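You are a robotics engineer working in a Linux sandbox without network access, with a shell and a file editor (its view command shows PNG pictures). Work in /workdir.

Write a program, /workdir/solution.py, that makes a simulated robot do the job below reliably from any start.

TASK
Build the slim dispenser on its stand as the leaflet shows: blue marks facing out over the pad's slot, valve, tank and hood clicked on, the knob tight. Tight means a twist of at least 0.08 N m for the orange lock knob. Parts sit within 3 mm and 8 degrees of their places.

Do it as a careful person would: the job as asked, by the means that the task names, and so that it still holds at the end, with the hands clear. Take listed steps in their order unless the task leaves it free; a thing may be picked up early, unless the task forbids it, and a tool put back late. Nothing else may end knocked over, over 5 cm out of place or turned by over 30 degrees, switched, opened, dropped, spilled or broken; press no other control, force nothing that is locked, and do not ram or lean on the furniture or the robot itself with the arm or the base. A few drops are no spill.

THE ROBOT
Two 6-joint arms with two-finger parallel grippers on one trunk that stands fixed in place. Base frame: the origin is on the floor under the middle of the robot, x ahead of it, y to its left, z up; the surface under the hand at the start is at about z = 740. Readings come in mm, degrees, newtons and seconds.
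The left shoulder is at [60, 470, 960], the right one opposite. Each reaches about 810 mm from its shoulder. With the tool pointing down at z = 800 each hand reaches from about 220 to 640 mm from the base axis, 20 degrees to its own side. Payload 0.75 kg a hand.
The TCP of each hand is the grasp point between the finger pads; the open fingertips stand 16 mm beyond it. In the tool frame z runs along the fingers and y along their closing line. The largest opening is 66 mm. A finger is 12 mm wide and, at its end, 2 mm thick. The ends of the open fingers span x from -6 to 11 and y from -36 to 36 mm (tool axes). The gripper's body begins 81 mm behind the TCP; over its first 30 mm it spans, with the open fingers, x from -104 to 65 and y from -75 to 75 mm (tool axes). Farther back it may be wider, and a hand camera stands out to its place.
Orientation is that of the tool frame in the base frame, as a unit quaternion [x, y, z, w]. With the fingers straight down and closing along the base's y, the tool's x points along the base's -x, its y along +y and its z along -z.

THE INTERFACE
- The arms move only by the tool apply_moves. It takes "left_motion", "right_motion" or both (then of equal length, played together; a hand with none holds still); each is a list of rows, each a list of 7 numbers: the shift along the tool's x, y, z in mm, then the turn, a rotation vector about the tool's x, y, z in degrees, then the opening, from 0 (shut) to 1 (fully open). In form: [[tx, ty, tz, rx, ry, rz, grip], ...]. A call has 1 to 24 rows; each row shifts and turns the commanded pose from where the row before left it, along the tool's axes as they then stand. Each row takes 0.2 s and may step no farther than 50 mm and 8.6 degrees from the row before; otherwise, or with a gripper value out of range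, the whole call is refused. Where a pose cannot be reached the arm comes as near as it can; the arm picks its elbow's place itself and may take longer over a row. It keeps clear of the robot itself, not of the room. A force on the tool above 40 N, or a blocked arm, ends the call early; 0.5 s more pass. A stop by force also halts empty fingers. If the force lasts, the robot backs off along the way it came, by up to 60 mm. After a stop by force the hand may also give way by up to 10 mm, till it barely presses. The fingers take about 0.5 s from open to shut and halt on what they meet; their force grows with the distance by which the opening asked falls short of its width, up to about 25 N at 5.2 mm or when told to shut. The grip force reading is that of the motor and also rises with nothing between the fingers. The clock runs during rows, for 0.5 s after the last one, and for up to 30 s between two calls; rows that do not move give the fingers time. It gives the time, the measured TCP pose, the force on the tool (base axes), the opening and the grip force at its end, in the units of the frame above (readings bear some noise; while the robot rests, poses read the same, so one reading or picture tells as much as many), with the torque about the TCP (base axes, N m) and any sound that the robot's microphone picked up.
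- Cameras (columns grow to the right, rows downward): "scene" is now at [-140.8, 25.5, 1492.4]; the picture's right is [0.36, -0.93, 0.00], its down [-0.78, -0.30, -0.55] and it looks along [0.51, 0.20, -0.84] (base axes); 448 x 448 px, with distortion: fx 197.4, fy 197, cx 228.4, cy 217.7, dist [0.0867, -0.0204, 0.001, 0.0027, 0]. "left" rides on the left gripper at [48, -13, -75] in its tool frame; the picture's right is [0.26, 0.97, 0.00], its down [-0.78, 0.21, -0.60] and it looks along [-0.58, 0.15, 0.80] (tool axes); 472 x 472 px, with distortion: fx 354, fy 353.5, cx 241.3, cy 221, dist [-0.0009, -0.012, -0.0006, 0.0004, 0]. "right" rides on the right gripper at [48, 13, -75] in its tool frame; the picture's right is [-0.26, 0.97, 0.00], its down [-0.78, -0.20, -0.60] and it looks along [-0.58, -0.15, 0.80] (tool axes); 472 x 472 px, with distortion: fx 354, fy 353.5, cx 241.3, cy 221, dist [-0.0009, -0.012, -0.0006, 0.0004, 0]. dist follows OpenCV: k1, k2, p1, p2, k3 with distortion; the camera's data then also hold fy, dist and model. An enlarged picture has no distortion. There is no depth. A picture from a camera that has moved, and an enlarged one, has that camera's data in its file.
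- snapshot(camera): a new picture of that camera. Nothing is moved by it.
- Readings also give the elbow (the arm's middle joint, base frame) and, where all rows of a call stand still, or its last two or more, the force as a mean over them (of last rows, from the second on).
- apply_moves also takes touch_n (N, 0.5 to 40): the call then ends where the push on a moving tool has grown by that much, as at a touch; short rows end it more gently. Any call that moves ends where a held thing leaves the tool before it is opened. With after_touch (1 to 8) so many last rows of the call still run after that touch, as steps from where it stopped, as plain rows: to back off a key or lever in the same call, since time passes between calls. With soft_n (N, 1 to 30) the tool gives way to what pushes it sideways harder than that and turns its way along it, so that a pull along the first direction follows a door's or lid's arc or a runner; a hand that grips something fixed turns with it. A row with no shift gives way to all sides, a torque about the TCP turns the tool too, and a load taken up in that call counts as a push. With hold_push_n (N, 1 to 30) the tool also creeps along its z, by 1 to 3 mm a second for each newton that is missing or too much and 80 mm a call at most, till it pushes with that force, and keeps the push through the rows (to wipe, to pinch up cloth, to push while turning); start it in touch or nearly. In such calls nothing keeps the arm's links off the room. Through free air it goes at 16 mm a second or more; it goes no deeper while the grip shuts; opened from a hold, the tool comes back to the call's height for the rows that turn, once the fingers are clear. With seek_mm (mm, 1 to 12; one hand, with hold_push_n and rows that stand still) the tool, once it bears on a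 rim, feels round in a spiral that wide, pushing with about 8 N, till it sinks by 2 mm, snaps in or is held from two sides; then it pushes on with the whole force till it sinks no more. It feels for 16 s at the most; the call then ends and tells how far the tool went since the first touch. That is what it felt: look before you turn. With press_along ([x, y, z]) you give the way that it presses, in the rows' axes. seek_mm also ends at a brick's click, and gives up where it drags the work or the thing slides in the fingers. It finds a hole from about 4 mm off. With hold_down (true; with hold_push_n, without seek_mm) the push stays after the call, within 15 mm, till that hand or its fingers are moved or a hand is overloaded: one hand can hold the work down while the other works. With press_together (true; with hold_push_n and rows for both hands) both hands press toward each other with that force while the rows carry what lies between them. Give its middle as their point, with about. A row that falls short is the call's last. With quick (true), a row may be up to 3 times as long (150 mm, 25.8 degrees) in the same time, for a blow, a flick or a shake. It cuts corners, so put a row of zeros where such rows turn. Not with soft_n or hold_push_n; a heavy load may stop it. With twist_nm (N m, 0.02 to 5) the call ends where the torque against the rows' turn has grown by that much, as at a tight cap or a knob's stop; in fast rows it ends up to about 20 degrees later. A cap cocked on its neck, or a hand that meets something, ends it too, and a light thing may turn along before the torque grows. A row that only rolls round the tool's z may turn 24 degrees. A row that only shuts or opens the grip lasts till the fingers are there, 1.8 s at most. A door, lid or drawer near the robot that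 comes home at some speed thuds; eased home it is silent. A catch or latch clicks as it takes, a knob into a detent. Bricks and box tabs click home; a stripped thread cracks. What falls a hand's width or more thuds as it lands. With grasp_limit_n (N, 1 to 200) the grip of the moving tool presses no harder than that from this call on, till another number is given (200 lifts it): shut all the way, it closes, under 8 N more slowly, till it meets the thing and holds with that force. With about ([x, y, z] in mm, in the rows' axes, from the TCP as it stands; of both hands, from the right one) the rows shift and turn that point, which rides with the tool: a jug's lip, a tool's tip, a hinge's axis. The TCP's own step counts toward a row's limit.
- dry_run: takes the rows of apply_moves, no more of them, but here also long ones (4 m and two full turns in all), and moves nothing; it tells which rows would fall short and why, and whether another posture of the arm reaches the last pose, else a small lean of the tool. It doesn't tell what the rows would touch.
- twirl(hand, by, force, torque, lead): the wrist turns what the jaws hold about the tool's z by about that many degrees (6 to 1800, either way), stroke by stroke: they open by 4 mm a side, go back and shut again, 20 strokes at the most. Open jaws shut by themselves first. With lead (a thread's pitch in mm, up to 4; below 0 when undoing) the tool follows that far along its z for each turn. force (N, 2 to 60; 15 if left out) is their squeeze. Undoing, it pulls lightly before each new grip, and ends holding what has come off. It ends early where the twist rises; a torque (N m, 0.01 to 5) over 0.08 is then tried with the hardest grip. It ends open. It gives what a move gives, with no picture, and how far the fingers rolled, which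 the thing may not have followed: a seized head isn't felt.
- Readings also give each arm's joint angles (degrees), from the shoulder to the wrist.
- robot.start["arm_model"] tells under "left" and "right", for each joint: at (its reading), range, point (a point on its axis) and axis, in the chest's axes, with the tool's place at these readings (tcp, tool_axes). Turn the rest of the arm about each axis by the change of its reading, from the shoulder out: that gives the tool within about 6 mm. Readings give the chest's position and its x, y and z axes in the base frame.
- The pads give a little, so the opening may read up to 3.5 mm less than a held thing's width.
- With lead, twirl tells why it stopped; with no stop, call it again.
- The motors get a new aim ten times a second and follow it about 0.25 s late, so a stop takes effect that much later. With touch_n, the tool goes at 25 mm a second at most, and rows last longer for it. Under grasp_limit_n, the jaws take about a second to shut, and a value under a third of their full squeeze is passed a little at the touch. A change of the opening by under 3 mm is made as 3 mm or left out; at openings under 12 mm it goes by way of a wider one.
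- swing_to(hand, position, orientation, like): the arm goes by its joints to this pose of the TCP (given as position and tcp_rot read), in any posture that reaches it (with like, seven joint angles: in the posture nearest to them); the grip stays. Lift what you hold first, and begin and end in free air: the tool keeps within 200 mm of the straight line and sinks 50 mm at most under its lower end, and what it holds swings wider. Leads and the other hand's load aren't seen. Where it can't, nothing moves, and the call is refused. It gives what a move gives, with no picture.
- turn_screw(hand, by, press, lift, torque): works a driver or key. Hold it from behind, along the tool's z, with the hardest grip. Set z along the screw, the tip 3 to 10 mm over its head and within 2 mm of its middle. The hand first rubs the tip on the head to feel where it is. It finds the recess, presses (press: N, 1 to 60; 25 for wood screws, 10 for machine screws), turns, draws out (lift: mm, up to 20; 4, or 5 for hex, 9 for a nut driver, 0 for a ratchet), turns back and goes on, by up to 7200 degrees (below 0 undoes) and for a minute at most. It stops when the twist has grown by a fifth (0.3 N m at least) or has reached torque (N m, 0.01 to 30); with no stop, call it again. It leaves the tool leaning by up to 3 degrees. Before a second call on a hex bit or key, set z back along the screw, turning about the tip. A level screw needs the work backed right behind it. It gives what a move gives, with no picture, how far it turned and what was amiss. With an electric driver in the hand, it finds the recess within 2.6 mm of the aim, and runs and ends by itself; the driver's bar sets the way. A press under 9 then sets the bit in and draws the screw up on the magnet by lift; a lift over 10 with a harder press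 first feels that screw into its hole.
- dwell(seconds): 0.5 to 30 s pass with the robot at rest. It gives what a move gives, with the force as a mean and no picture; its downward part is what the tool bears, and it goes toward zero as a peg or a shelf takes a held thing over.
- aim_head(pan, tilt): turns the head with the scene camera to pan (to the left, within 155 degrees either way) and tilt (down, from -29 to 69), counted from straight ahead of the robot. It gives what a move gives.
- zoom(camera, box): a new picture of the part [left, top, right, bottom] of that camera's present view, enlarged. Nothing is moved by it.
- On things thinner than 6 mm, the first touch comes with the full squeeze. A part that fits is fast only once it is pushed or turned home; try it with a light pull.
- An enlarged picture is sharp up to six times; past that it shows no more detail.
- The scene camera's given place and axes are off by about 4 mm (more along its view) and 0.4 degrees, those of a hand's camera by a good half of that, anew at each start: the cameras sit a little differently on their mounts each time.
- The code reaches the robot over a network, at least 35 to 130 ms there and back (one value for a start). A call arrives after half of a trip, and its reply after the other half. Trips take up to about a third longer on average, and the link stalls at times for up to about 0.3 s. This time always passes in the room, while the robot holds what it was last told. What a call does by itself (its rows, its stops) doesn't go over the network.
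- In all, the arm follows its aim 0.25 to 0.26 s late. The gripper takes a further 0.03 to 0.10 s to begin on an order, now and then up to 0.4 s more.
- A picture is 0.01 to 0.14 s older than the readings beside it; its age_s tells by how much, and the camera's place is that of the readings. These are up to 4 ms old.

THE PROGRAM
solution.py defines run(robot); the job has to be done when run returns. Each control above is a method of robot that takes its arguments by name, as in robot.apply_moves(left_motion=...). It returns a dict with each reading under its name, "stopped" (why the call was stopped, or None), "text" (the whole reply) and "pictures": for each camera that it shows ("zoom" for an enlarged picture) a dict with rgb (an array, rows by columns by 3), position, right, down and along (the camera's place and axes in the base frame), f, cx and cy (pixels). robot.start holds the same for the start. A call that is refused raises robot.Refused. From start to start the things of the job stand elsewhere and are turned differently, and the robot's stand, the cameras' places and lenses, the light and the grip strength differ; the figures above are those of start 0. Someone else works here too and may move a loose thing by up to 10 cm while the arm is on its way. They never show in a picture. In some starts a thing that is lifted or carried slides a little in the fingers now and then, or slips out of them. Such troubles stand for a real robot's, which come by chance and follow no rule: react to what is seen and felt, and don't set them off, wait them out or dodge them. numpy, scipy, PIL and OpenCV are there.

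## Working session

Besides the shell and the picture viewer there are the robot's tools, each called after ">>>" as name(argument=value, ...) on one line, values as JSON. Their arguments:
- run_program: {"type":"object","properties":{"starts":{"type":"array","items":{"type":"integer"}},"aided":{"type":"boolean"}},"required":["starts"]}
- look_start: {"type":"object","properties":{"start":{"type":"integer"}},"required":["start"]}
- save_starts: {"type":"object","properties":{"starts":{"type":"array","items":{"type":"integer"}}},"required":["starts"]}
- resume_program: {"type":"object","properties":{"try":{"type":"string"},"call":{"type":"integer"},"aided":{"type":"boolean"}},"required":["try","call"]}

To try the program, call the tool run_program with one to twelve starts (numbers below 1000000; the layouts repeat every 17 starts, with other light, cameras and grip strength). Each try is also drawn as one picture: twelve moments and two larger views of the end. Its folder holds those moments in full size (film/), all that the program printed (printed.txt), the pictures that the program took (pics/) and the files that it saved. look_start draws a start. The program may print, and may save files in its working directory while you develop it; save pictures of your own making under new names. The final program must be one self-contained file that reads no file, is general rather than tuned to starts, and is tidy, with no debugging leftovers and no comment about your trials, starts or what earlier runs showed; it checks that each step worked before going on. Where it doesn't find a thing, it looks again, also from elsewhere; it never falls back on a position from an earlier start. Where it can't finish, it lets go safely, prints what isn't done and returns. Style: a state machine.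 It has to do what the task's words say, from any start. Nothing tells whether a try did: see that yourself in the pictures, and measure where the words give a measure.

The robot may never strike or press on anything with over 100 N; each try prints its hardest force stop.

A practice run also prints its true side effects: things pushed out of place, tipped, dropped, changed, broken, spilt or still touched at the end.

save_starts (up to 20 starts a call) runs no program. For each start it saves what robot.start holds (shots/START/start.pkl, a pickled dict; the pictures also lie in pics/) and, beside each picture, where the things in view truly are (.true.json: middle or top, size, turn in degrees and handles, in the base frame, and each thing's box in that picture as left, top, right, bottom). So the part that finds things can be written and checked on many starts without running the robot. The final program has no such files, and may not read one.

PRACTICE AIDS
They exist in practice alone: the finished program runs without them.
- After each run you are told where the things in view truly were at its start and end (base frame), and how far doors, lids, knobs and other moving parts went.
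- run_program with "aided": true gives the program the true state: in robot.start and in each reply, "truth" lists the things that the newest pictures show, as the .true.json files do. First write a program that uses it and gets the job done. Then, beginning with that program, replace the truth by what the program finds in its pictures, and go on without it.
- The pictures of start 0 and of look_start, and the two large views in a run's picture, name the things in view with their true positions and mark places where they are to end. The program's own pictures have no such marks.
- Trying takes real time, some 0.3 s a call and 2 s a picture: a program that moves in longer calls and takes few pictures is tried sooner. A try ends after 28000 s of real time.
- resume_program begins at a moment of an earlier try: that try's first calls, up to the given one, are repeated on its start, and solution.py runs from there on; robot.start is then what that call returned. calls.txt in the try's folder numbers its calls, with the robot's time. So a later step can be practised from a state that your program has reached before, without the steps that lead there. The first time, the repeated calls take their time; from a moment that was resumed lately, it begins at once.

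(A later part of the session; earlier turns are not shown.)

```bash
cd /workdir && cat src/h_world.py
```

```text
# --------------------------------------------------------------------------- the bench as the robot knows it

SEEN = 0.45                             # a fit with this score confirms a thing where it was expected
FOUND = 0.55                            # and with this one a thing that was searched for, or one that is easily mistaken
MISTAKABLE = ('stand', 'pad')
SCENERY = ('leaflet', 'neighbour')      # known only well enough to keep clear of them
SLIDING = np.diag([7, 1, 7, 2, 8, 2]) ** 2              # how a part may shift between the pads, in the tool's axes
TRUNK = Solid((200, 700), 0, 828, (-28, 0))


class World:
    def __init__(self, robot):
        self.link, self.belief = Link(robot), Belief()
        self.hands = [Hand(self.link, self.belief, side) for side in ('left', 'right')]
        kinds = dict(FIXTURES, **PARTS, neighbour=NEIGHBOUR)
        self.things = {name: Thing(self.belief, name, kind) for name, kind in kinds.items()}
        self.stand = self.things['stand']
        self.head = self.outline = None

    def other(self, hand):
        return self.hands[hand is self.hands[0]]

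    def known(self, without=()):
        return [thing for thing in self.things.values() if thing.found and thing not in without]

    def seat(self, part):
        return self.stand.pose @ part.kind.seat

    def astray(self, part):
        """How far the middle of a part is from where it belongs."""
        return np.linalg.norm(part.middle - apply(self.seat(part), part.shape.middle))

    def blockers(self, lens_frame, without=()):
        return [(thing.shape, thing.pose) for thing in self.known(without)] + [
            blocker for hand in self.hands for blocker in hand.blockers(lens_frame is hand.camera)]

    # ----------------------------------------------------------------------- looking

    def doubt(self, thing, camera):
        """By how many mm a thing may lie off where a camera expects it."""
        return np.sqrt(np.linalg.eigvalsh(self.belief.between(thing, camera, thing.middle)[1][:3, :3])[-1])

    def match(self, view, frame, shape, blockers, doubt, guesses=()):
        """The best fit of a shape near to where its frame is believed to be, or to other guesses. It counts in its
        favour that much of the shape shows and in the right colours, and against it that it lies far off."""
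        T, middle = frame.pose, apply(frame.pose, shape.middle)
        cover = 2 * self.belief.between(frame, view.frame, middle)[1] + doubt
        reach = 3 * np.sqrt(np.linalg.eigvalsh(cover[:3, :3])[-1])
        fits = [Fit(view, shape, guess, cover, T, blockers, (12, 8, 6, 4, 2, 2)) for guess in [T, *guesses]]
        for guess in [T, *guesses]:
            sight = apply(guess, shape.middle) - view.eye
            for _, ray in slide(view, shape, guess, reach, blockers, 3 if guess is T else 1):
                aside = np.linalg.norm(np.cross(ray, unit(apply(fits[0].pose, shape.middle) - view.eye))) * view.f
                if aside > 3 or guess is not T:
                    start = pose(ray * np.linalg.norm(sight) - sight) @ guess
                    fits.append(Fit(view, shape, start, cover, T, blockers, (9, 6, 4, 3, 2, 2)))

        def evidence(fit):
            step = change(shape, T, fit.pose)
            support = (fit.edges * (0.3 + 0.7 * fit.paint) - 0.25) * np.sqrt(fit.share_seen + 0.01)
            return support - 0.004 * step @ np.linalg.solve(cover, step)

        return max(fits, key=evidence)

    def rematch(self, view, part, blockers, fit):
        """A better fit of a held part, if there is one that has it slid or tipped between the pads."""
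        tool, ray = part.parent.pose, unit(part.middle - view.eye)
        ways = lever(part.middle - apply(tool, TIP)) @ np.kron(np.eye(2), tool[:3, :3])
        guesses = [changed(part.shape, part.pose, np.r_[ray * mm, 0, 0, 0] + ways[:, 4] * degrees)
                   for mm in (-6, 0, 6, 12, 18) for degrees in (-8, 0, 8)] + [raised(part.pose, -mm) for mm in range(3, 22, 3)]
        slid = self.match(view, part, part.shape, blockers, ways @ SLIDING @ ways.T, guesses)
        wanted = max(fit.likeness + 0.08 + 2 * max(fit.paint - slid.paint - 0.1, 0), FOUND)
        if slid.likeness < wanted or slid.share_seen < 0.6 * fit.share_seen:
            return fit
        part.loosen(ways @ SLIDING @ ways.T, part.middle)
        return slid

    def observe(self, view, thing):
        """Measures a thing in a view. True where it shows, False where it is missing, None where one can't tell."""
        blockers = self.blockers(view.frame, [thing])
        trace = Trace(view, thing.shape, thing.pose, blockers)
        enough = 0.04 if self.doubt(thing, view.frame) < 2.5 else 0.15
        if trace.share_seen < enough or len(trace.points) < 18:
            return None
        fit = self.match(view, thing, thing.shape, blockers, spread(0.5, 0.5))
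        in_hand = any(hand.held is thing and hand.camera is view.frame for hand in self.hands)
        if in_hand and fit.likeness < max(FOUND, thing.scores.get(view.frame, 0) - 0.1):
            fit = self.rematch(view, thing, blockers, fit)
        thing.scores[view.frame] = fit.likeness
        if fit.likeness < (FOUND if thing.name in MISTAKABLE else SEEN) or fit.share_seen < 0.8 * enough:
            missing = trace.share_seen > 0.5 or (in_hand and fit.likeness < 0.35)
            thing.misses += missing
            return False if missing else None
        thing.misses = 0
        self.belief.absorb(thing, view, thing.shape, fit)
        self.check_way(view, thing, blockers, fit)
        return True

    def check_way(self, view, thing, blockers, fit):
        """Settles which way round a thing lies, where its outline leaves that open."""
        if thing.sure < 1 and thing.name in MARKS:
            self.check_mark(view, thing, blockers)
        if thing.sure < 1 and thing.name in WAISTS and view.frame is not self.head.frame:
            self.check_ends(view, thing, blockers, fit)

    def check_ends(self, view, thing, blockers, fit):
        """Turns the idea of a thing end for end where, over all close views so far, it fits better so."""
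        starts = [fit.pose @ shift(z=2 * WAISTS[thing.name] + mm) @ spin(x=180) for mm in (-1.5, 0, 1.5)]
        other = max((Fit(view, thing.shape, T, spread(1.5, 3.0), blockers=blockers, reaches=(14, 10, 6, 4, 2, 2)) for T in starts), key=merit)
        if min(other.share_seen, fit.share_seen) > 0.5:
            thing.sure += 3 * (fit.likeness - other.likeness)
        if thing.sure < -0.1:
            thing.sure = -thing.sure
            thing.put(other.pose, spread(2.0, 2.0), thing.parent)

    def check_mark(self, view, thing, blockers):
        """Turns the idea of a thing round where its blue mark proves to be on the other side. Glare can hide a mark,
        so one that has been seen is not doubted again."""
        blue, squarely = [], unit(thing.middle - view.eye) @ thing.pose[:3, 0] > 0.3
        for T in (thing.pose, thing.pose @ spin(z=180)):
            points = apply(T, MARKS[thing.name])
            uv = view.project(points)[0]
            seen = view.within(uv) & ~blocked(view.eye, points, blockers) & (unit(points[0] - view.eye) @ T[:3, 0] > 0.12)
            blue.append(agreement(view.colours(uv[seen]), 'blue', 1.0).mean() if seen.sum() > 4 else np.nan)
        thing.sure = float(blue[0] > 0.6 or blue[1] > 0.6)
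        if (blue[0] < 0.1 and squarely) or blue[1] > 0.6:
            thing.put(thing.pose @ spin(z=180), spread(2.0, 2.0), thing.parent)

    def look(self, lens, things, focus=None):
        """Takes a picture of the things, or of the points in focus, and measures them in it, the best seen first.
        The stand cannot move, so a hand that misses it is not where it seems."""
        for hand in self.hands:
            hand.drift()
        margin = 4 + 2.5 * max(self.doubt(thing, lens.frame) for thing in things)
        view = lens.view(np.concatenate([thing.corners for thing in things]) if focus is None else focus, margin)
        shown = {t: len(Trace(view, t.shape, t.pose, self.blockers(view.frame, [t]), 8.0).points) for t in things}
        seen = {thing: self.observe(view, thing) for thing in sorted(things, key=shown.get, reverse=True)}
        for hand in self.hands:
            if hand.lens is lens and seen.get(self.stand) is False:
                hand.joints.distrust()
                seen = {thing: self.observe(view, thing) for thing in sorted(seen, key=lambda thing: thing is not self.stand)}
        return seen[things[0]]

    def orient(self, hand, without):
        """Finds anew where a hand is, from the things that its camera has in sight. Tells whether there are any."""
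        things = [thing for thing in self.known(without) if thing.name not in SCENERY
                  and hand.lens.covers(thing.corners, 0.6) and gap(hand.camera.pose, thing.pose)[0] < 400]
        if things:
            hand.joints.distrust()
            self.look(hand.lens, things)
        return bool(things)

    def gauge(self, hand):
        """Finds how the hand's camera sits, from where the fingers show in it."""
        wanted = 2
        for width, likeness in ((60, 0.75), (24, 0.75), (45, 0.7), (34, 0.65), (54, FOUND)):
            hand.arm.set_opening(width)
            shape = finger_shape(hand.width)
            view = hand.lens.view(apply(hand.pose, shape.points[shape.points[:, 2] > -22]), 8)
            guesses = [hand.pose @ pose(step) for step in product((-4, 4), repeat=3)]
            fit = self.match(view, hand.tool, shape, (), spread(0.5, 0.5), guesses)
            if fit.likeness > likeness:
                self.belief.absorb(hand.tool, view, shape, fit)
                wanted -= 1
            if not wanted:
                break

    # ----------------------------------------------------------------------- finding things

    def panorama(self, pan=6):
        """A sharp picture of the whole bench from the head."""
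        if self.head is None:
            self.link.call('aim_head', pan=pan, tilt=48)
            picture = self.link.snapshot('scene')
            frame = Frame(self.belief, camera_of(picture), None, np.diag([3, 3, 6, 0.35, 0.35, 0.35]) ** 2)
            self.head = Lens(self.link, 'scene', picture, frame)
        side = self.head.size // 5 + 1
        corners = [np.array([u, v]) * side + self.head.size // 2 for v in (-1, 0) for u in (-1.5, -0.5, 0.5)]
        return View(joined([self.link.zoom('scene', [*c, *(c + side)]) for c in corners]), self.head.frame)

    def inset(self, places):
        """How far places lie inside the stand's work place or, till the stand is found, inside the bench as it shows."""
        if self.stand.found:
            local = apply(inv(self.stand.pose), places)[..., :2]
            return np.minimum(local - WORK_PLACE[0], WORK_PLACE[1] - local).min(-1)
        along = np.roll(self.outline, -1, axis=0) - self.outline
        inward = along[:, ::-1] * (-1, 1) / np.linalg.norm(along, axis=1)[:, None]
        inward *= np.sign(np.einsum('ij,ij->i', self.outline.mean(0) - self.outline, inward))[:, None]
        inside = (places[..., :2] @ inward.T - np.einsum('ij,ij->i', self.outline, inward)).min(-1)
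        return np.minimum(inside, 900 - np.hypot(places[..., 0], places[..., 1]))

    def adopt(self, view, thing, fit, cover, shape=None):
        """Starts a thing anew from a fit that a search gave."""
        if fit is None or merit(fit) < FOUND:
            return False
        thing.put(fit.pose, cover)
        thing.sure, thing.scores[view.frame] = 0.0, merit(fit)
        self.belief.absorb(thing, view, shape or thing.shape, fit)
        self.check_way(view, thing, self.blockers(view.frame, [thing]), fit)
        return True

    def seek(self, view, thing, kind=None):
        """Searches a view for a thing on the free parts of the table that it sees steeply enough, in its usual rest first."""
        def vacant(places):
            steep = view.eye[2] - places[..., 2] > 0.45 * np.linalg.norm(places - view.eye, axis=-1)
            return steep & (np.minimum(self.inset(places), self.spare(places)) > 0)

        kind, blockers = kind or thing.kind, self.blockers(view.frame, [thing])
        fits = hunt(view, kind, kind.rests[:kind.usual], vacant, blockers)[:1]
        if not fits or merit(fits[0]) < CLEAR:
            fits += hunt(view, kind, kind.rests[kind.usual:], vacant, blockers)[:1]
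        return self.adopt(view, thing, max(fits, key=merit, default=None), lying_cover(20.0, 15.0), kind.shape)

    def landing(self, points, ray, steps, room, without):
        """The step along a ray at which the points first come that near to the table or to a thing."""
        moved_on = points + steps[:, None, None] * ray
        return ray * steps[np.argmax(np.minimum(self.spare(moved_on, without), moved_on[..., 2] - TABLE).min(1) < room)]

    def rummage(self, view, part):
        """Searches for a part that has fallen: askew on its seat, or turned anyhow near its last known place, also
        on top of other things. Tells whether that gave a clearly better fit than the one there was."""
        kind, shape, without = part.kind, part.shape, [part, self.things['leaflet']]
        blockers, wanted = self.blockers(view.frame, [part]), max(part.found * part.scores.get(view.frame, 0), FOUND) + 0.1
        if wanted > 0.9:
            return False
        rays = [unit(spot - view.eye) for spot in blobs(view, kind.main, kind.size, TABLE, lambda places: True, (), 60)]
        places = [view.eye + self.landing(view.eye, ray, np.arange(100, 1500, 5.0), shape.radius / 2, without) for ray in rays]
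        places = [p for p in places if np.linalg.norm((p - part.middle)[:2]) < 170 and not blocked(view.eye, p[None], blockers)[0]]
        starts = [pose(self.landing(apply(T, kind.surface), unit(place - view.eye), np.arange(-80, 120, 2.0), -3, without)) @ T
                  for place in places[:5] for T in tumbled(view, kind, place)]
        askew = product((-24, -8, 8, 24), (-24, -8, 8, 24), kind.yaws(15))
        starts += likeliest(view, shape, [changed(shape, self.seat(part) @ spin(z=z), np.array([0, 0, 8, x, y, 0])) for x, y, z in askew], 25, 30)
        fits = [Fit(view, shape, T, spread(6.0, 10.0), blockers=blockers, reaches=(9, 6, 4, 3, 2, 2)) for T in starts]
        best = max((fit for fit in fits if merit(fit) > wanted), key=lambda fit: merit(fit) * breadth(view, shape, fit.pose) ** 0.5, default=None)
        return self.adopt(view, part, best, spread(8.0, 8.0))

    def seek_fixtures(self, view):
        if self.outline is None:
            self.outline = table_outline(view)
        if not self.stand.found:
            if not self.seek(view, self.stand):
                return
            self.things['neighbour'].put(self.stand.pose, spread(0, 0), self.stand)
        leaflet = self.things['leaflet']
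        if not leaflet.found:
            starts = [self.stand.pose @ shift(200) @ spin(z=yaw) for yaw in range(-15, 16, 5)]
            fit = best_placed(view, leaflet.shape, starts, 130, self.blockers(view.frame), (20, 12, 7, 4, 2))
            if fit and fit.score > 0.3:
                leaflet.put(fit.pose, spread(0, 0), self.stand)
        for name, stored in STORED.items():
            fixture = self.things[name]
            if not fixture.found and self.seek(view, fixture, loaded(name)):
                for part, T in stored.items():
                    self.things[part].put(fixture.pose @ T, spread(0.5, 1.0), fixture)

    def seek_at(self, view, part, fixture, place):
        """Looks for a part at a place of a fixture."""
        last, part.sure = part.pose, 0.0
        part.put(fixture.pose @ place, spread(2.5, 2.0), fixture)
        fit = self.match(view, part, part.shape, self.blockers(view.frame, [part]), spread(0.5, 0.5))
        part.scores[view.frame] = merit(fit)
        if merit(fit) > FOUND:
            self.belief.absorb(part, view, part.shape, fit)
        else:
            part.lose(last)
        return part.found

    def credible(self, lens, part):
        """Whether a find also shows clearly in a closer look, and lies where there is room for it."""
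        if not self.look(lens, [part]) or part.scores[lens.frame] < FOUND:
            return False
        points = apply(part.pose, part.kind.surface)
        fitted = part.parent is not None or self.astray(part) < 25
        return fitted or min(self.spare(points, [part]).min(), self.inset(points).min()) > -4

    def search(self, view, names, due=None):
        """Checks these parts in a view and searches it for those that are not where they were. The one that is due
        may also be on its seat, and one that is kept in a rack may still be there, either way round."""
        self.seek_fixtures(view)
        parts = sorted((self.things[name] for name in names), key=lambda part: -part.shape.radius)
        for part in parts:
            part.found = part.found and self.observe(view, part) is not False
        for part in parts:
            places = [(self.stand, part.kind.seat)] * (part is due) + [
                (self.things[name], spin(z=yaw) @ stored[part.name]) for name, stored in STORED.items() if part.name in stored for yaw in (0, 180)]
            if self.stand.found and not part.found and not any(self.seek_at(view, part, *place) for place in places if place[0].found):
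                self.seek(view, part)

    # ----------------------------------------------------------------------- keeping clear

    def spare(self, points, without=(), needs=0.0):
        """The room that each point has to spare from the things on the bench, counted up to 50 mm."""
        flat = points.reshape(-1, 3)
        least = np.full(len(flat), 50.0) + needs
        for thing in self.known(without):
            near = np.nonzero(np.linalg.norm(flat - thing.middle, axis=1) < thing.shape.radius + least + 5)[0]
            for solid in thing.kind.solids if len(near) else ():
                least[near] = np.minimum(least[near], solid.distance(thing.pose, flat[near]))
        return (least - needs).reshape(points.shape[:-1])

    def clearance(self, hand, q, width, without=(), load=np.zeros((0, 3)), other_at=None):
        """Room to spare round an arm in a posture, with a load given as points in the tool's frame."""
        T = hand.at(q)
        points, needs = gripper_points(width)
        centres, radii = hand.spheres(q)
        points, needs = np.r_[apply(T, np.r_[points, load]), centres[5:12]], np.r_[needs, np.zeros(len(load)), radii[5:12]]
        spare = min(self.spare(points, without, needs).min(), (points[:, 2] - needs).min() - TABLE)
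        other = self.other(hand)
        far_centres, far_radii = other.spheres(other.q if other_at is None else other_at)
        apart = (np.linalg.norm(centres[:, None] - far_centres, axis=2) - radii[:, None] - far_radii).min() - 15
        base = apply(T, gripper_points(width)[0]) - hand.chain.shoulder
        own = np.hypot(np.hypot(base[:, 0], base[:, 1]), np.maximum(base[:, 2], 0)).min() - 125
        return min(spare, apart, own, (TRUNK.distance(np.eye(4), points) - needs).min())

    def room(self, hand):
        """Room to spare round an arm and its load where they are."""
        return self.clearance(hand, hand.q, hand.width, [hand.held], hand.load())

    def route(self, hand, goal):
        """Postures that lead to the goal, by the shortest of the ways with ample room, or else with less."""
        start, without, load = hand.q, [hand.held], hand.load()
        ends = [(hand.at(q)[:3, 3], self.clearance(hand, q, hand.width, without, load)) for q in (start, goal)]

        def passable(a, b, room, leeway):
            shares = np.linspace(0, 1, 2 * len(hand.arm.sweep(a, b, 50.0)) + 1)[1:]
            for share in sorted(shares, key=lambda s: s * 7 % 1):
                q = a + share * (b - a)
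                wanted = min([room] + [spare - leeway + 0.15 * np.linalg.norm(hand.at(q)[:3, 3] - at) for at, spare in ends])
                if self.clearance(hand, q, hand.width, without, load) < wanted:
                    return False
            return True

        def over(q):
            T = hand.at(q)
            inward = unit((hand.chain.shoulder - T[:3, 3]) * (1, 1, 0))
            lifted = [hand.posture(pose(inward * back + UP * up) @ T) for up in (40, 90, 150, 230, 300) for back in (0, 0.4 * up, up)]
            return [q] + [p for p in lifted + [hand.posture(backed(T, 60))] if p is not None]

        def length(postures):
            return sum(np.abs((b - a) * (1, 1.5, 1, 0.2, 0.3, 0.1)).sum() for a, b in zip(postures, postures[1:]))

        ways = sorted(([start, a, *via, b, goal] for a in over(start) for b in over(goal) for via in ([], [hand.home])), key=length)
        for room, leeway in ((18, 1.5), (10, 3), (4, 6)):
            legs = {}
            for way in ways:
                pairs = [(a, b) for a, b in zip(way, way[1:]) if a is not b]
                for a, b in sorted(pairs, key=lambda pair: (legs.get((id(pair[0]), id(pair[1])), True), length(pair))):
                    if (id(a), id(b)) not in legs:
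                        legs[id(a), id(b)] = passable(a, b, room, leeway)
                    if not legs[id(a), id(b)]:
                        break
                else:
                    return [b for _, b in pairs]
        raise Setback('no clear way for the %s arm' % hand.side)

    def travel(self, hand, T, check=None):
        goal = hand.posture(T)
        if goal is None:
            raise Setback('a pose lies out of reach')
        hand.swing(self.route(hand, goal), check)

    def park(self, hand):
        if np.abs(hand.q - hand.home).max() > 8:
            hand.swing(self.route(hand, hand.home))
```

```bash
cd /workdir && cat src/i_plan.py; cat t68.py; cat x7.py; cat x8.py
```

```text
# --------------------------------------------------------------------------- choosing hands, grips and places

STANDOFF = 80.0                         # how far back from a grip the hand takes its first look
LIFT = 35.0
PLAYS = (18, 9)                         # by how much the jaws open wider than a part, as a rule and in a tight spot
LEANS = (15, 25, 35, 45, 55, 70, 90, 110, 125, 135, 145, 155)           # of the tool against a part's z
SPARE_LEANS = (50, 62, 80, 100, 118, 130)
REGRIP = 4.0                            # the price of putting a part down and taking it anew
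HOLDS = dict(                           # the width between the fingers, and from where to where along the part's z
    nozzle=(24, 29, 40), pump=(28, 13, 36), valve=(22, 8, 19), tank=(56, 112, 142), pad=(46, 38, 61),
    strainer=(40.6, 26, 37), hood=(56, 4, 24), knob=(26.6, 0.5, 14))
PASSING = dict(                         # how far above its seat a part clears all that it goes into or over
    nozzle=29, pump=8, valve=8, tank=66, pad=16, strainer=26, hood=20, knob=9)


class Grip:
    """The tool's pose in a part's frame. With leeway, the part may be let go that many mm over the table."""

    def __init__(self, T, width, cost=0.0, play=PLAYS[0], leeway=0):
        self.pose, self.width, self.cost, self.leeway, self.opening = T, width, cost, leeway, min(width + play, WIDEST)


@lru_cache
def grips(name):
    """The grips on a part, leaving out those that its symmetry repeats. The tank is as broad as the jaws open, so
    lying flat it is taken by the step under its neck or by the wall at its open end. Where the hood's sides are out
    of reach, its stud will do, and a pad that stands on its edge is taken by its faces."""
    kind, (width, low, high) = PARTS[name], HOLDS[name]
    found = []
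    for lean in (0, 180, *np.outer(LEANS + SPARE_LEANS * (kind is not TANK), (1, -1)).flat):
        sine, cosine = np.sin(np.radians(lean)), np.cos(np.radians(lean))
        z = (low + high) / 2 - max((high - low) / 2 - 1.3 - 5 * abs(sine), 0) * np.clip(2 * cosine, -1, 1)
        found.append(Grip(leaning((2 * sine, 0, z), 0, lean), width, float(abs(lean) in SPARE_LEANS)))
        if kind is TANK and abs(lean) <= 70:
            found.append(Grip(leaning((0, -8 * sine, 143 + abs(lean) / 12), 90, lean), 59, 1.0))
        if kind is TANK and abs(lean) >= 125:
            found += [Grip(leaning((x, 16 * sine, 14 * cosine ** 2 + 2), 90, lean), 3, 1.0) for x in (-31.5, 31.5)]
        if kind is PAD and 45 <= abs(lean) <= 135:
            found.append(Grip(leaning((0, -8 * sine, 40), 90, lean), 13.8, 1.0))
        if kind is HOOD and abs(lean) >= 110:
            found.append(Grip(leaning((2 * sine, 0, 11), 0, lean), width, 2.0))
        if kind is HOOD and lean in (25, 35, 45, 55):
            found += [Grip(spin(z=a) @ leaning((4 * sine, 0, 25.3 + 5 * sine), 0, lean), 6, 5.0) for a in range(0, 180, 20)]
    if kind is TANK:
        found += [Grip(leaning((0, -15 * np.sign(lean), 143 + abs(lean) / 12), 90, lean), 59, 2.0)
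                  for lean in np.outer((45, 55, 70, 79), (1, -1)).flat]
    if kind.turns == (0,):
        found += [Grip(spin(z=180) @ grip.pose, grip.width, grip.cost) for grip in found]
    return [grip for grip in found if min(
        solid.distance(np.eye(4), apply(grip.pose, gripper_points(grip.opening)[0])).min() for solid in kind.solids) > 0.3]


def alike(kind, T, rolls=(0,)):
    """The poses that look the same as T, as far as they can be gripped."""
    turns = kind.turns or heading(-T[2]) + (np.arange(0, 360, 15) if abs(T[2, 2]) > 0.95 else np.add.outer((0, 180), rolls).ravel())
    return np.array([T @ spin(z=a) for a in turns])


def rise(world, part):
    """How far a part is lifted before it may go sideways."""
    off_seat = part.middle - apply(world.stand.pose @ part.kind.seat, part.shape.middle)
    return max(LIFT, PASSING[part.name] + 20 - off_seat[2]) if np.hypot(off_seat[0], off_seat[1]) < 20 else LIFT


class Move:
    """A hand takes a part with a grip and brings it to a goal, which is its seat or a place on the table; or it
    shoves the part with its fingers shut, along a path that is given in the part's frame."""

    def __init__(self, cost, part, hand, grip, goal=None, seats=False, path=()):
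        self.cost, self.part, self.hand, self.grip, self.goal, self.seats = cost, part, hand, grip, goal, seats
        self.start, self.path = part.pose, path


class Planner:
    """Finds the cheapest chain of moves that brings a part to its seat, by way of the table where need be.

    Place 0 is where the part is, place 1 its seat and the others lie on the table. Each place has a row for each of
    the poses that look alike there, and `prices` holds what it costs a hand to be at a row with a grip. The prices
    are varied after setbacks, so that another way gets its turn. With `shun`, the first move has to end on the table
    and well away from that point; with `anywhere`, no more has to follow. With `starts`, the part is taken to be at
    whichever of those poses suits best."""

    def __init__(self, world, part, setbacks=0, without=(), shun=None, anywhere=False, starts=()):
        self.world, self.part, self.without, self.shun, self.anywhere = world, part, [part, *without], shun, anywhere
        self.ample, self.grips = 20 if starts else 8, grips(part.name)
        holder = next((hand for hand in world.hands if hand.held is part), None)
        if holder:
            facing = spin(z=0 if part.kind.turns else heading(part.local[1, :3]) - 90)
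            self.grips = self.grips + [Grip(inv(part.local @ facing), holder.held_width + 1.5, leeway=3)]
        self.whims = np.random.default_rng(setbacks).random((2, 1, len(self.grips))) * min(0.7 * max(setbacks - 1, 0), 3)
        self.rows, self.places = np.zeros((0, 4, 4)), np.zeros(0, int)
        self.prices, self.checked, self.plays = np.zeros((2, 0, len(self.grips)), np.float32), set(), {}
        here = [[part.pose @ facing]] if holder else [alike(part.kind, T, (0, -12, 12, -24, 24)) for T in starts or [part.pose]]
        self.add(np.concatenate(here)[None], rise(world, part))
        self.add(alike(part.kind, world.stand.pose @ part.kind.seat)[None], PASSING[part.name] + 20)
        if holder:
            self.prices[:, 0] = np.inf
            self.prices[world.hands.index(holder), 0, -1] = 0
            self.checked.add((world.hands.index(holder), 0, len(self.grips) - 1))

    def add(self, poses, lift, extra=0.0):
        """Adds places, each given as its rows, which may have extra prices."""
        rows, first = poses.reshape(-1, 4, 4), self.places[-1] + 1 if len(self.places) else 0
        prices = np.concatenate([self.awkwardness(some, lift) for some in np.array_split(rows, len(rows) // 500 + 1)], 1)
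        prices += self.whims + np.broadcast_to(extra, poses.shape[:2]).reshape(-1, 1)
        self.places = np.r_[self.places, first + np.repeat(np.arange(len(poses)), poses.shape[1])]
        self.rows, self.prices = np.r_[self.rows, rows], np.concatenate([self.prices, prices], 1)

    def awkwardness(self, rows, lift):
        """The price of each hand at each of these rows with each grip, whatever else is on the table."""
        tools = rows[:, None] @ np.array([grip.pose for grip in self.grips])
        lean = np.degrees(np.arccos(np.clip(-tools[..., 2, 2], -1, 1))) * np.where(tools[..., 2, 0] < 0.01, 1, -1)
        base = (np.minimum(abs(lean - 25), abs(lean + 25) + 20) / 40) ** 2 + [grip.cost for grip in self.grips]
        base += (tools[..., 2, 1] / 0.3) ** 2
        usable = (abs(lean) < 75) & (abs(tools[..., 2, 1]) < 0.45)
        usable &= tools[..., 2, :3] @ TIP + tools[..., 2, 3] - 5 * abs(tools[..., 2, 0]) + [grip.leeway for grip in self.grips] > TABLE
        usable[usable] = (tools[usable][:, 2, :3] @ BODY_SHAPE.points.T).min(-1) + tools[usable][:, 2, 3] > TABLE + 8
        prices, T = np.full((2, *base.shape), np.inf, np.float32), tools[usable]
        for i, hand in enumerate(self.world.hands):
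            prices[i][usable] = base[usable] + hand.strain(T) + hand.strain(backed(T, STANDOFF)) / 2 + hand.strain(raised(T, lift)) / 2
        return prices

    def add_table(self):
        world, kind = self.world, self.part.kind
        spots = apply(world.stand.pose, list(product(range(-200, 161, 30), range(-300, 401, 35), [2])))
        spots = spots[np.minimum(world.inset(spots), world.spare(spots, self.without)) > 25]
        box = np.array(list(product(*np.linspace(kind.shape.low, kind.shape.high, 3).T)))
        for rests in kind.steady:
            span = 360 if abs(rests[0][2, 2]) < 0.99 else 360 // len(kind.turns) if kind.turns else 1
            turned = np.array([np.concatenate([alike(kind, spin(z=yaw) @ T) for T in rests]) for yaw in range(0, span, 15)])
            outline = spots[:, None, None] + np.array([apply(T, box) * (1, 1, 0) for T in turned[:, 0]])
            room = np.minimum(world.inset(outline) + 10, world.spare(outline, self.without)).min(-1)
            poses = np.array([shift(x, y, TABLE) for x, y, _ in spots])[:, None, None] @ turned
            tipping = 2.0 * (np.arange(turned.shape[1]) * len(rests) >= turned.shape[1])
            brink = np.maximum(60 + 1.5 * apply(rests[0], box)[:, 2].max() - world.inset(spots), 0) / 100
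            detour = np.linalg.norm(spots - self.part.middle, axis=1) + np.linalg.norm(spots - world.stand.middle, axis=1)
            price = (np.maximum(50 - room, 0) / 25) ** 2 + (brink ** 2 + detour / 400)[:, None]
            self.add(poses[room > 14], LIFT, price[room > 14, None] + tipping)

    def tightness(self, i, row, k):
        """The price of the room that a hand has at a row, coming and going with its fingers open."""
        hand, grip = self.world.hands[i], self.grips[k]
        T, idle = raised(self.rows[row] @ grip.pose, grip.leeway * (self.places[row] > 1)), self.world.other(hand).home
        postures = [hand.posture(P) for P in [backed(T, back) for back in (0, 10, 30, 55, STANDOFF)] + [raised(T, LIFT)]]
        for surcharge, play in enumerate([12] if self.places[row] else PLAYS):
            opening = min(grip.width + play, WIDEST)
            spares = list(takewhile(lambda spare: spare >= 0, (
                -1 if q is None else self.world.clearance(hand, q, opening, self.without, other_at=idle) for q in postures)))
            if len(spares) == len(postures):
                self.plays[i, row, k] = play
                return surcharge + 2 * (max(self.ample - min(spares[1:]), 0) / 8) ** 2
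        return np.inf

    def chain(self):
        """The cheapest chain at present prices: its cost, and the hand, row and grip at which each move starts and ends."""
        starts = np.searchsorted(self.places, np.arange(self.places[-1] + 1))
        value = np.full(len(starts), np.inf, np.float32)
        for _ in range(4):
            value[:2], value[2:] = (np.inf, 0), 0 if self.anywhere else value[2:]
            arriving = self.prices + value[self.places, None]
            leaving = self.prices + arriving.min(1, keepdims=True)
            value = REGRIP + np.minimum.reduceat(leaving.min((0, 2)), starts)
        steps, place, cost = [], 0, None
        while place != 1 and len(steps) < (2 if self.anywhere else 8):
            ends = arriving
            if place == 0 and self.shun is not None:
                near = (self.places == 1) | (np.linalg.norm(self.rows[:, :2, 3] - self.shun[:2], axis=1) < 140)
                ends = np.where(near[:, None], np.inf, arriving)
            rows = np.nonzero(self.places == place)[0]
            total = self.prices[:, rows] + ends.min(1, keepdims=True)
            i, row, k = np.unravel_index(total.argmin(), total.shape)
            cost = total.min() if cost is None else cost
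            if cost == np.inf:
                break
            steps += [(i, rows[row], k), (i, ends[i, :, k].argmin(), k)]
            place = self.places[steps[-1][1]]
        return cost, steps

    def check(self, steps):
        for step in set(steps) - self.checked:
            self.prices[step] += self.tightness(*step)
            self.checked.add(step)

    def solved(self):
        """The cheapest chain whose every step has had its room checked. Where the way out of the first place is
        blocked, the next cheapest ones are checked along with it."""
        first = self.prices[:, :np.sum(self.places == 0)]
        for _ in range(400):
            cost, steps = self.chain()
            if self.checked.issuperset(steps):
                return cost, steps
            self.check(steps)
            if self.prices[steps[0]] == np.inf:
                ranked = zip(*np.unravel_index(np.argsort(first, None)[:np.isfinite(first).sum()], first.shape))
                self.check([step for step in ranked if step not in self.checked][:12])
        return np.inf, []

    def best(self):
        cost, steps = self.solved()
        if cost <= REGRIP + 2 or np.isinf(self.prices[:, self.places == 0]).all():
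            return cost, steps
        self.add_table()
        return self.solved()

    def first_move(self):
        cost, steps = self.best()
        if not steps:
            return None
        (i, start, k), (_, end, _) = steps[:2]
        grip = self.grips[k]
        turned = inv(self.part.pose) @ self.rows[start]
        return Move(cost, self.part, self.world.hands[i], Grip(turned @ grip.pose, grip.width, play=self.plays.get(steps[0], 0)),
                    inv(self.world.stand.pose) @ self.rows[end] @ inv(turned), self.places[end] == 1)


def shoves(world, part):
    """The ways in which shut fingers can slide or swing a part over the table, each as the hand, the tool's poses
    and the part's likely pose at the end. Pushed off its middle, it turns about a point on the other side of that."""
    half, level = (part.shape.high - part.shape.low) / 2, np.argsort(abs(part.pose[2, :3]))[:2]

    def free(swing):
        points = apply(swing @ part.pose, part.kind.surface)
        return world.spare(points, [part]).min() > -8 and world.inset(points).min() > -0.3 * part.shape.radius

    def track(hand, tips, aside, lean):
        """The tool's poses over these points, as far as there is room; the first one lies clear of the part."""
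        def roomy(T, without=(part,)):
            return hand.strain(T) < 3 and world.clearance(hand, hand.posture(T), 0, without, other_at=world.other(hand).home) > 1

        poses = [leaning(tip, heading(part.middle - hand.chain.shoulder) + aside, lean) for tip in tips]
        return list(takewhile(roomy, poses)) if all(roomy(backed(poses[0], mm), ()) for mm in (0, 40, STANDOFF)) else []

    for (i, j), side, share in product((level, level[::-1]), (1, -1), (-0.7, 0.001, 0.7)):
        way, off = side * unit(part.pose[:3, i] * (1, 1, 0)), share * half[j] * unit(part.pose[:3, j] * (1, 1, 0))
        pivot = part.middle - off * np.mean(half[level] ** 2) / (off @ off)
        tip = part.middle + off - way * (half[i] + 7)
        rate = np.degrees(1 / np.cross(tip - pivot, way)[2])
        swings = list(takewhile(free, (turned_about(np.eye(4), pivot, turn(UP * rate * mm)) for mm in range(0, 130, 10))))
        hand, path = None, []
        for run_up, aside, lean, one in product((18, 7), (0, -30, 30, -60, 60, -90, 90), (0, 20, 40), world.hands):
            if len(path) < len(swings) - 2:
                longer = track(one, [tip - run_up * way] + [apply(M, tip) for M in swings], aside, lean)
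                hand, path = (one, longer) if len(longer) > len(path) else (hand, path)
        yield from ((hand, path[:n + 2], swings[n] @ part.pose) for n in range(2, len(path) - 1))


def best_shove(world, part, setbacks):
    """The shove after which a part is easiest to bring to its seat, or else the one that gets it most into the open."""
    def openness(T):
        points = apply(T, part.kind.surface)
        return np.minimum(world.spare(points, [part]), world.inset(points)).mean()

    options = list(shoves(world, part))
    if not options:
        return None
    planner = Planner(world, part, setbacks, starts=[end for _, _, end in options])
    cost, steps = planner.best()
    best = steps[0][1] * len(options) // np.sum(planner.places == 0) if steps else np.argmax([openness(end) for _, _, end in options])
    hand, path, end = options[best]
    if not steps and openness(end) < openness(part.pose) + 3:
        return None
    return Move(cost, part, hand, Grip(inv(part.pose) @ path[0], 30), path=inv(part.pose) @ path)


def cheapest(options, surcharge):
    """The best of the pairs of price and option, once a costly surcharge is added to those that could still win."""
    best = np.inf, None
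    for cost, option in sorted(options, key=lambda pair: pair[0]):
        if cost >= best[0] - 0.1:
            break
        best = min(best, (cost + surcharge(option), option), key=lambda pair: pair[0])
    return best


def vantage(world, hand, points, across=np.zeros(3), without=(), leans=(30, 45, 58), distances=(170, 230, 300, 380)):
    """A pose from which the hand's camera sees the points, as far as can be at right angles to `across`."""
    centre, mount = points.mean(0), hand.camera.local
    sight = unit(mount[:3, 2] - 0.33 * mount[:3, 1])
    blockers = [(thing.shape, thing.pose) for thing in world.known(without)] + world.other(hand).blockers(False)
    options = []
    for azimuth in heading(centre - hand.chain.shoulder) + np.arange(-90, 91, 15):
        for lean in leans:
            for distance in distances:
                T = leaning((0, 0, 0), azimuth, lean)
                way = T[:3, :3] @ sight
                T[:3, 3] = centre - way * distance - T[:3, :3] @ mount[:3, 3]
                options.append((hand.strain(T) + distance / 200 + 2 * (way @ across) ** 2 + way[2] ** 2, T))

    def surcharge(T):
        if world.clearance(hand, hand.posture(T), WIDEST) < 20:
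            return np.inf
        return 8 * blocked(apply(T, mount[:3, 3]), points, blockers).mean()

    return cheapest(options, surcharge)[1]


def widest_arc(world, part, point, opening):
    """The hand that can circle farthest round an upright with its fingertips at a point on it, and its poses on the
    way, clockwise and relative to that point. The less the tool leans, the truer it runs."""
    options = []
    for hand, lean in product(world.hands, (0, 15, 25, 35, 45, 55)):
        def easy(T):
            T = pose(point) @ T
            return (hand.strain(T) < 2.5 and hand.elbow(backed(T, 45)) > 34
                    and world.clearance(hand, hand.posture(raised(T, 10)), opening, [part], other_at=world.other(hand).home) > 2)

        poses = [leaning((0, 0, 0), heading(point - hand.chain.shoulder) + aside, lean) for aside in range(90, -91, -5)]
        arcs = [list(arc) for good, arc in groupby(poses, easy) if good]
        options += [(5 * len(arc) - 1.5 * lean, hand, arc) for arc in arcs]
    if not options:
        raise Setback('no hand can get at the top of the %s' % part.name)
    return max(options, key=lambda option: option[0])[1:]
exec(open('off.py').read())
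log=lambda *a: None
b=ck('069_start116',284); w=b.world; p=w.things['valve']
for h in w.hands: h.arm.solved=(w.link.reading,h.home)
print(p.middle,p.pose[:3,2], w.things['rack'].pose[:3,3], w.spare(apply(p.pose,p.kind.surface),[p]).min())
o=list(shoves(w,p)); print(len(o))
for h,path,end in o[::max(1,len(o)//12)]: print(h.side,len(path),apply(end,p.shape.middle),end[:3,2], w.spare(apply(end,p.kind.surface),[p]).mean())
print(best_shove(w,p,2))
RESUME=('065_start83',818)

# ---- drop injection (practice only)
DROP_P = dict(nozzle=.4, pump=.4, valve=.4, tank=.5, pad=.6, strainer=.5, hood=.5, knob=.5)
_D = dict(rng=None, due={}, at=None, held=None, busy=False)
_send = Arm.send
def _s(self, aims, **options):
    b = _B[0]
    if _D['rng'] is None:
        _D['rng'] = np.random.default_rng(int(abs(self.read[:3, 3]).sum() * 1000))
        _D['due'] = {n: _D['rng'].random() < p for n, p in DROP_P.items()}
    hand = next(h for h in b.world.hands if h.arm is self)
    if _D['busy'] or not hand.held or b.now not in ('lift', 'carry', 'align'):
        if not any(h.held for h in b.world.hands): _D['held'] = None
        return _send(self, aims, **options)
    t = b.link.reading['t']
    if _D['held'] is not hand.held:
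        _D['held'], _D['at'] = hand.held, t + _D['rng'].uniform(1, 11)
        if hand.held.kind is TANK and not b.move.seats and _D['rng'].random() < .5: _D['at'] = 1e9
    k = int((_D['at'] - t) / 0.2)
    if not _D['due'][hand.held.name] or k >= len(aims): return _send(self, aims, **options)
    _D['busy'], _D['due'][hand.held.name] = True, False
    if k > 0: _send(self, aims[:k], **options)
    log('INJECT', hand.held.name, b.now, hand.held.middle); _SB.append('DROP ' + hand.held.name)
    self.set_opening(hand.held_width + 16); self.set_opening(0)
    _D['busy'] = False
    return None
Arm.send = _s
```

```bash
cd /workdir && ls runs/069_start116/ck | tr '\n' ' '; echo; grep -n "" runs/069_start116/log.txt | sed -n '1,3p' | cut -c1-200; cat hook.py | head -120
```

```text
0008_survey_nozzle.pkl 0018_approach_nozzle.pkl 0018_plan_nozzle.pkl 0034_carry_nozzle.pkl 0037_recover_nozzle.pkl 0038_survey_nozzle.pkl 0045_approach_nozzle.pkl 0045_plan_nozzle.pkl 0060_carry_nozzle.pkl 0063_set_down_nozzle.pkl 0072_survey_nozzle.pkl 0079_approach_nozzle.pkl 0079_plan_nozzle.pkl 0093_carry_nozzle.pkl 0100_align_nozzle.pkl 0111_insert_nozzle.pkl 0130_verify_nozzle.pkl 0132_survey_pump.pkl 0141_approach_pump.pkl 0141_plan_pump.pkl 0156_carry_pump.pkl 0161_align_pump.pkl 0173_insert_pump.pkl 0180_insert_pump.pkl 0192_verify_pump.pkl 0194_survey_valve.pkl 0202_approach_valve.pkl 0202_plan_valve.pkl 0218_carry_valve.pkl 0221_recover_valve.pkl 0222_survey_valve.pkl 0229_scout_valve.pkl 0266_recover_valve.pkl 0266_survey_valve.pkl 0272_scout_valve.pkl 0284_plan_valve.pkl 0284_recover_valve.pkl 0284_survey_valve.pkl 0290_scout_valve.pkl 0328_recover_valve.pkl 0328_survey_valve.pkl 0334_scout_valve.pkl 0352_plan_valve.pkl 0352_recover_valve.pkl 0352_survey_valve.pkl 0358_scout_valve.pkl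 0396_recover_valve.pkl 0396_survey_valve.pkl 0402_scout_valve.pkl 0426_plan_valve.pkl 0426_recover_valve.pkl 0426_survey_valve.pkl 0432_scout_valve.pkl 0469_recover_valve.pkl 0469_survey_valve.pkl 0475_scout_valve.pkl 0514_recover_valve.pkl 0514_survey_valve.pkl 0520_scout_valve.pkl 0557_recover_valve.pkl 0557_survey_valve.pkl r0008_survey_nozzle.pkl r0018_approach_nozzle.pkl r0018_plan_nozzle.pkl r0034_carry_nozzle.pkl r0037_recover_nozzle.pkl r0038_survey_nozzle.pkl r0045_approach_nozzle.pkl r0045_plan_nozzle.pkl r0060_carry_nozzle.pkl r0063_set_down_nozzle.pkl r0072_survey_nozzle.pkl r0079_approach_nozzle.pkl r0079_plan_nozzle.pkl r0093_carry_nozzle.pkl r0100_align_nozzle.pkl r0111_insert_nozzle.pkl r0130_verify_nozzle.pkl r0132_survey_pump.pkl r0141_approach_pump.pkl r0141_plan_pump.pkl r0156_carry_pump.pkl r0161_align_pump.pkl r0173_insert_pump.pkl r0180_insert_pump.pkl r0192_verify_pump.pkl r0194_survey_valve.pkl r0202_approach_valve.pkl r0202_plan_valve.pkl r0218_carry_valve.pkl r0221_recover_valve.pkl r0222_survey_valve.pkl r0229_scout_valve.pkl r0266_recover_valve.pkl r0266_survey_valve.pkl r0272_scout_valve.pkl r0284_plan_valve.pkl r0284_recover_valve.pkl r0284_survey_valve.pkl r0290_scout_valve.pkl r0328_recover_valve.pkl r0328_survey_valve.pkl r0334_scout_valve.pkl r0352_plan_valve.pkl r0352_recover_valve.pkl r0352_survey_valve.pkl r0358_scout_valve.pkl r0396_recover_valve.pkl r0396_survey_valve.pkl r0402_scout_valve.pkl r0426_plan_valve.pkl r0426_recover_valve.pkl r0426_survey_valve.pkl r0432_scout_valve.pkl r0469_recover_valve.pkl r0469_survey_valve.pkl r0475_scout_valve.pkl r0514_recover_valve.pkl r0514_survey_valve.pkl r0520_scout_valve.pkl r0557_recover_valve.pkl r0557_survey_valve.pkl 
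1:WAKE cpu1 #0
2:  t1 l1 at[363.  207.5 989.6] lag[-0.1  0.1  0.   0.1  0.1 -0. ] F[ 1.2 -0.5 -0.5] w60.0    
3:   TRUE  valve(375, -200, 776, 0) body(501, 142, 768, 90) hood(426, 355, 757, 0) knob(480, 260, 747, 0, 73)


# ---- development hook
import time as _time, os as _os, traceback as _tb
from PIL import Image as _Image
np.set_printoptions(suppress=True, precision=1, linewidth=200)
_LOG = open('log.txt', 'w'); _N = [0]; _B = [None]; _SH = []; _SB = []
def log(*a):
    print(*a, file=_LOG, flush=True)
def _rel(th):
    w = _B[0].world
    if th.name not in PARTS or not w.stand.found: return ''
    E = inv(w.stand.pose @ th.kind.seat) @ th.pose
    s = f' seat{E[:3,3]} {turn_of(E)}' if np.linalg.norm(E[:3, 3]) < 100 else f' at{th.middle}'
    if isinstance(th.parent, Frame) and any(th.parent is h.tool for h in w.hands) and _B[0].move:
        G = th.local @ _B[0].move.grip.pose
        s += f' inhand{apply(G, TIP) - TIP} {turn_of(G)}'
    return s
_match = World.match
def _m(self, view, frame, shape, blockers, *doubt):
    T0 = frame.pose; fit = _match(self, view, frame, shape, blockers, *doubt)
    view.items = getattr(view, 'items', []) + [(shape, fit.pose, blockers, fit.likeness)]
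    view.note = f'{getattr(frame, "name", "fingers")} s={fit.likeness:.2f} p={fit.paint:.2f} v={fit.share_seen:.2f} d={change(shape, T0, fit.pose)}'
    if not hasattr(frame, 'name'): log('     ', view.note)
    return fit
World.match = _m
_obs = World.observe
def _o(self, view, th):
    view.note = th.name; r = _obs(self, view, th); log('     ', getattr(view, 'n', ''), r, view.note, _rel(th)); return r
World.observe = _o
def _flush():
    while _SH:
        view = _SH.pop(0); sc = 1.0 if view.size[0] < 600 else 0.7
        im = cv2.resize(np.clip(255 * (view.rgb / 255.) ** 0.75, 0, 255).astype(np.uint8), None, fx=sc, fy=sc)
        for uv, score in getattr(view, 'dots', []):
            for u, v in (uv + .5) * sc - .5: cv2.circle(im, (int(u * 16), int(v * 16)), 9, (0, 255, 0) if score > SEEN else (255, 0, 255), -1, cv2.LINE_AA, 4)
        if view.who != 'scene': im = np.ascontiguousarray(im[::-1, ::-1])
        cv2.putText(im, f'{view.n} {view.who[0]} {view.state}', (4, 16), 0, .55, (255, 255, 0), 1, cv2.LINE_AA)
        _Image.fromarray(im).save(f'v{view.n:03d}.jpg', quality=88)
_m2 = World.match
def _m3(self, view, frame, shape, blockers, *doubt):
    fit = _m2(self, view, frame, shape, blockers, *doubt)
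    view.dots = getattr(view, 'dots', []) + [(Trace(view, shape, fit.pose, blockers, 5.0).uv, fit.likeness)]
    return fit
World.match = _m3
_adopt = World.adopt
def _ad(self, view, thing, fit, *a):
    if fit: view.dots = getattr(view, 'dots', []) + [(Trace(view, thing.shape, fit.pose, (), 5.0).uv, merit(fit) - FOUND + SEEN)]
    r = _adopt(self, view, thing, fit, *a); log('      seek', thing.name, r, fit and (round(merit(fit), 2), apply(fit.pose, thing.shape.middle), fit.pose[:3, 2])); return r
World.adopt = _ad
def _tag(view, who):
    _flush(); _N[0] += 1; view.n, view.who, view.state = _N[0], who, _B[0].now; _SH.append(view); return view
_view = Lens.view
Lens.view = lambda self, *a, **k: _tag(_view(self, *a, **k), self.name)
_pano = World.panorama
World.panorama = lambda self, *a, **k: _tag(_pano(self, *a, **k), 'scene')
def _hoodrel():
    b = _B[0]
    if b.now not in ('align', 'insert') or b.part.name != 'hood': return ''
    E = inv(b.seat()) @ b.part.pose
    return f'HOOD {E[0,3]:.2f} {E[1,3]:.2f} {E[2,3]:.2f} {wrap(heading(E[:3,0]), 180):.2f}'
_call = Link.call; _C = [0]
def _c(self, control, **k):
    r = _call(self, control, **k); _C[0] += 1
    side = 'left' if 'left_motion' in k else 'right' if 'right_motion' in k else None
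    if side:
        arm = next(h.arm for h in _B[0].world.hands if h.side == side)
        snd = [l for l in r['text'].split('\n') if l.startswith(('sound', 'heard')) or 'click' in l or 'thud' in l or 'crack' in l]
        log(f"  t{r['t']:.0f} {side[0]}{len(k[side + '_motion'])} at{arm.read[:3,3]} lag{twist_between(arm.read, arm.aim)} F{arm.force} w{arm.width}", f'M{arm.reading("moment")[2]:.2f}' if _B[0].now in ('run_down', 'tighten') else '', {a: b for a, b in k.items() if 'motion' not in a} or '', r['stopped'] or '', *snd, _hoodrel())
    return r
Link.call = _c
def _wrap(name):
    f = getattr(Builder, name)
    def g(self):
        self.now = name; m = self.move; self.__dict__.pop('wake', None)
        if name not in ('wake', 'grasp', 'lift', 'click', 'release') and not (name == 'run_down' and len(self.heights) % 4): _save(self, name)
        log(name.upper(), *((m.part.name, m.hand.side, m.grip.width, round(angle((m.start @ m.grip.pose)[:3,2], -UP)), round(m.cost, 1), 'seat' if m.seats else 'shove' if len(m.path) else f'aside{m.goal[:3,3]}') if m and name in ('approach', 'align', 'set_down') else (self.part.name, np.array(self.offset()), self.link.catches) if name in ('run_down', 'press', 'verify', 'release', 'insert', 'click') else (np.array(self.offset()), self.drag, np.round(self.twists[-1:], 2).tolist()) if name == 'tighten' else ()), f'cpu{_time.process_time():.0f} #{_CALLS[0]}')
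        try: return f(self)
        except (Setback, self.refusal) as e: log('SETBACK', e); _SB.append(f'{name}:{str(e)[:60]}'); raise
    g.__name__ = name
    setattr(Builder, name, g)
for _n in [n for n in 'wake survey scout plan approach shove grasp lift carry align insert click wind run_down tighten set_down release verify press recover let_go'.split() if hasattr(Builder, n)]: _wrap(_n)
import pickle as _pk
_REC = []; _Z = [0]
_zoom = Link.zoom
_TR = {}
def _truth(r):
    for l in r['text'].split('\n'):
        if l.startswith('heard'): log('   ZOOM', l)
    t = r.get('truth') or []
    t = t.get('things', []) if isinstance(t, dict) else t
    out = ''
    for th in t:
        for key in ('body', 'hood', 'knob', 'valve'):
            if key in th['name'] and 'centre' in th:
                v = (*map(int, th['centre']), th.get('tilt'), *([int(th['yaw'])] if key == 'knob' else []))
                if _TR.get(key) != v: _TR[key] = v; out += f' {key}{v}'
    if out: log('   TRUE', out)
def _z(self, camera, box):
    _Z[0] += 1; r = self.robot.zoom(camera=camera, box=[int(round(v)) for v in box]); _truth(r); return r['pictures']['zoom']
Link.zoom = _z
_m4 = World.match
def _m5(self, view, frame, shape, blockers, *doubt):
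    fit = _m4(self, view, frame, shape, blockers, *doubt)
    if getattr(view, 'who', 'scene') != 'scene' and hasattr(frame, 'name'):
        names = {id(t.shape): n for n, t in self.things.items()}; names[id(BODY_SHAPE)] = 'BODY'; names[id(LIMB_SHAPE)] = 'LIMB'
        names.update({id(finger_shape(h.width)): h.width for h in self.hands})
        _REC.append(dict(z=_Z[0] - 1, n=view.n, name=frame.name, camera=view.camera, T=fit.pose, like=fit.likeness, seen=fit.share_seen, state=view.state, blockers=[(names[id(s)], T) for s, T in blockers]))
    return fit
World.match = _m5
def main(b): b.run()

class _Stop(BaseException): pass
def until(b, name, part):
    f = getattr(Builder, name)
    def g(self):
        if self.todo[0] == part and (name != 'release' or self.move.seats): raise _Stop
        return f(self)
    setattr(Builder, name, g)
    try: b.run()
```

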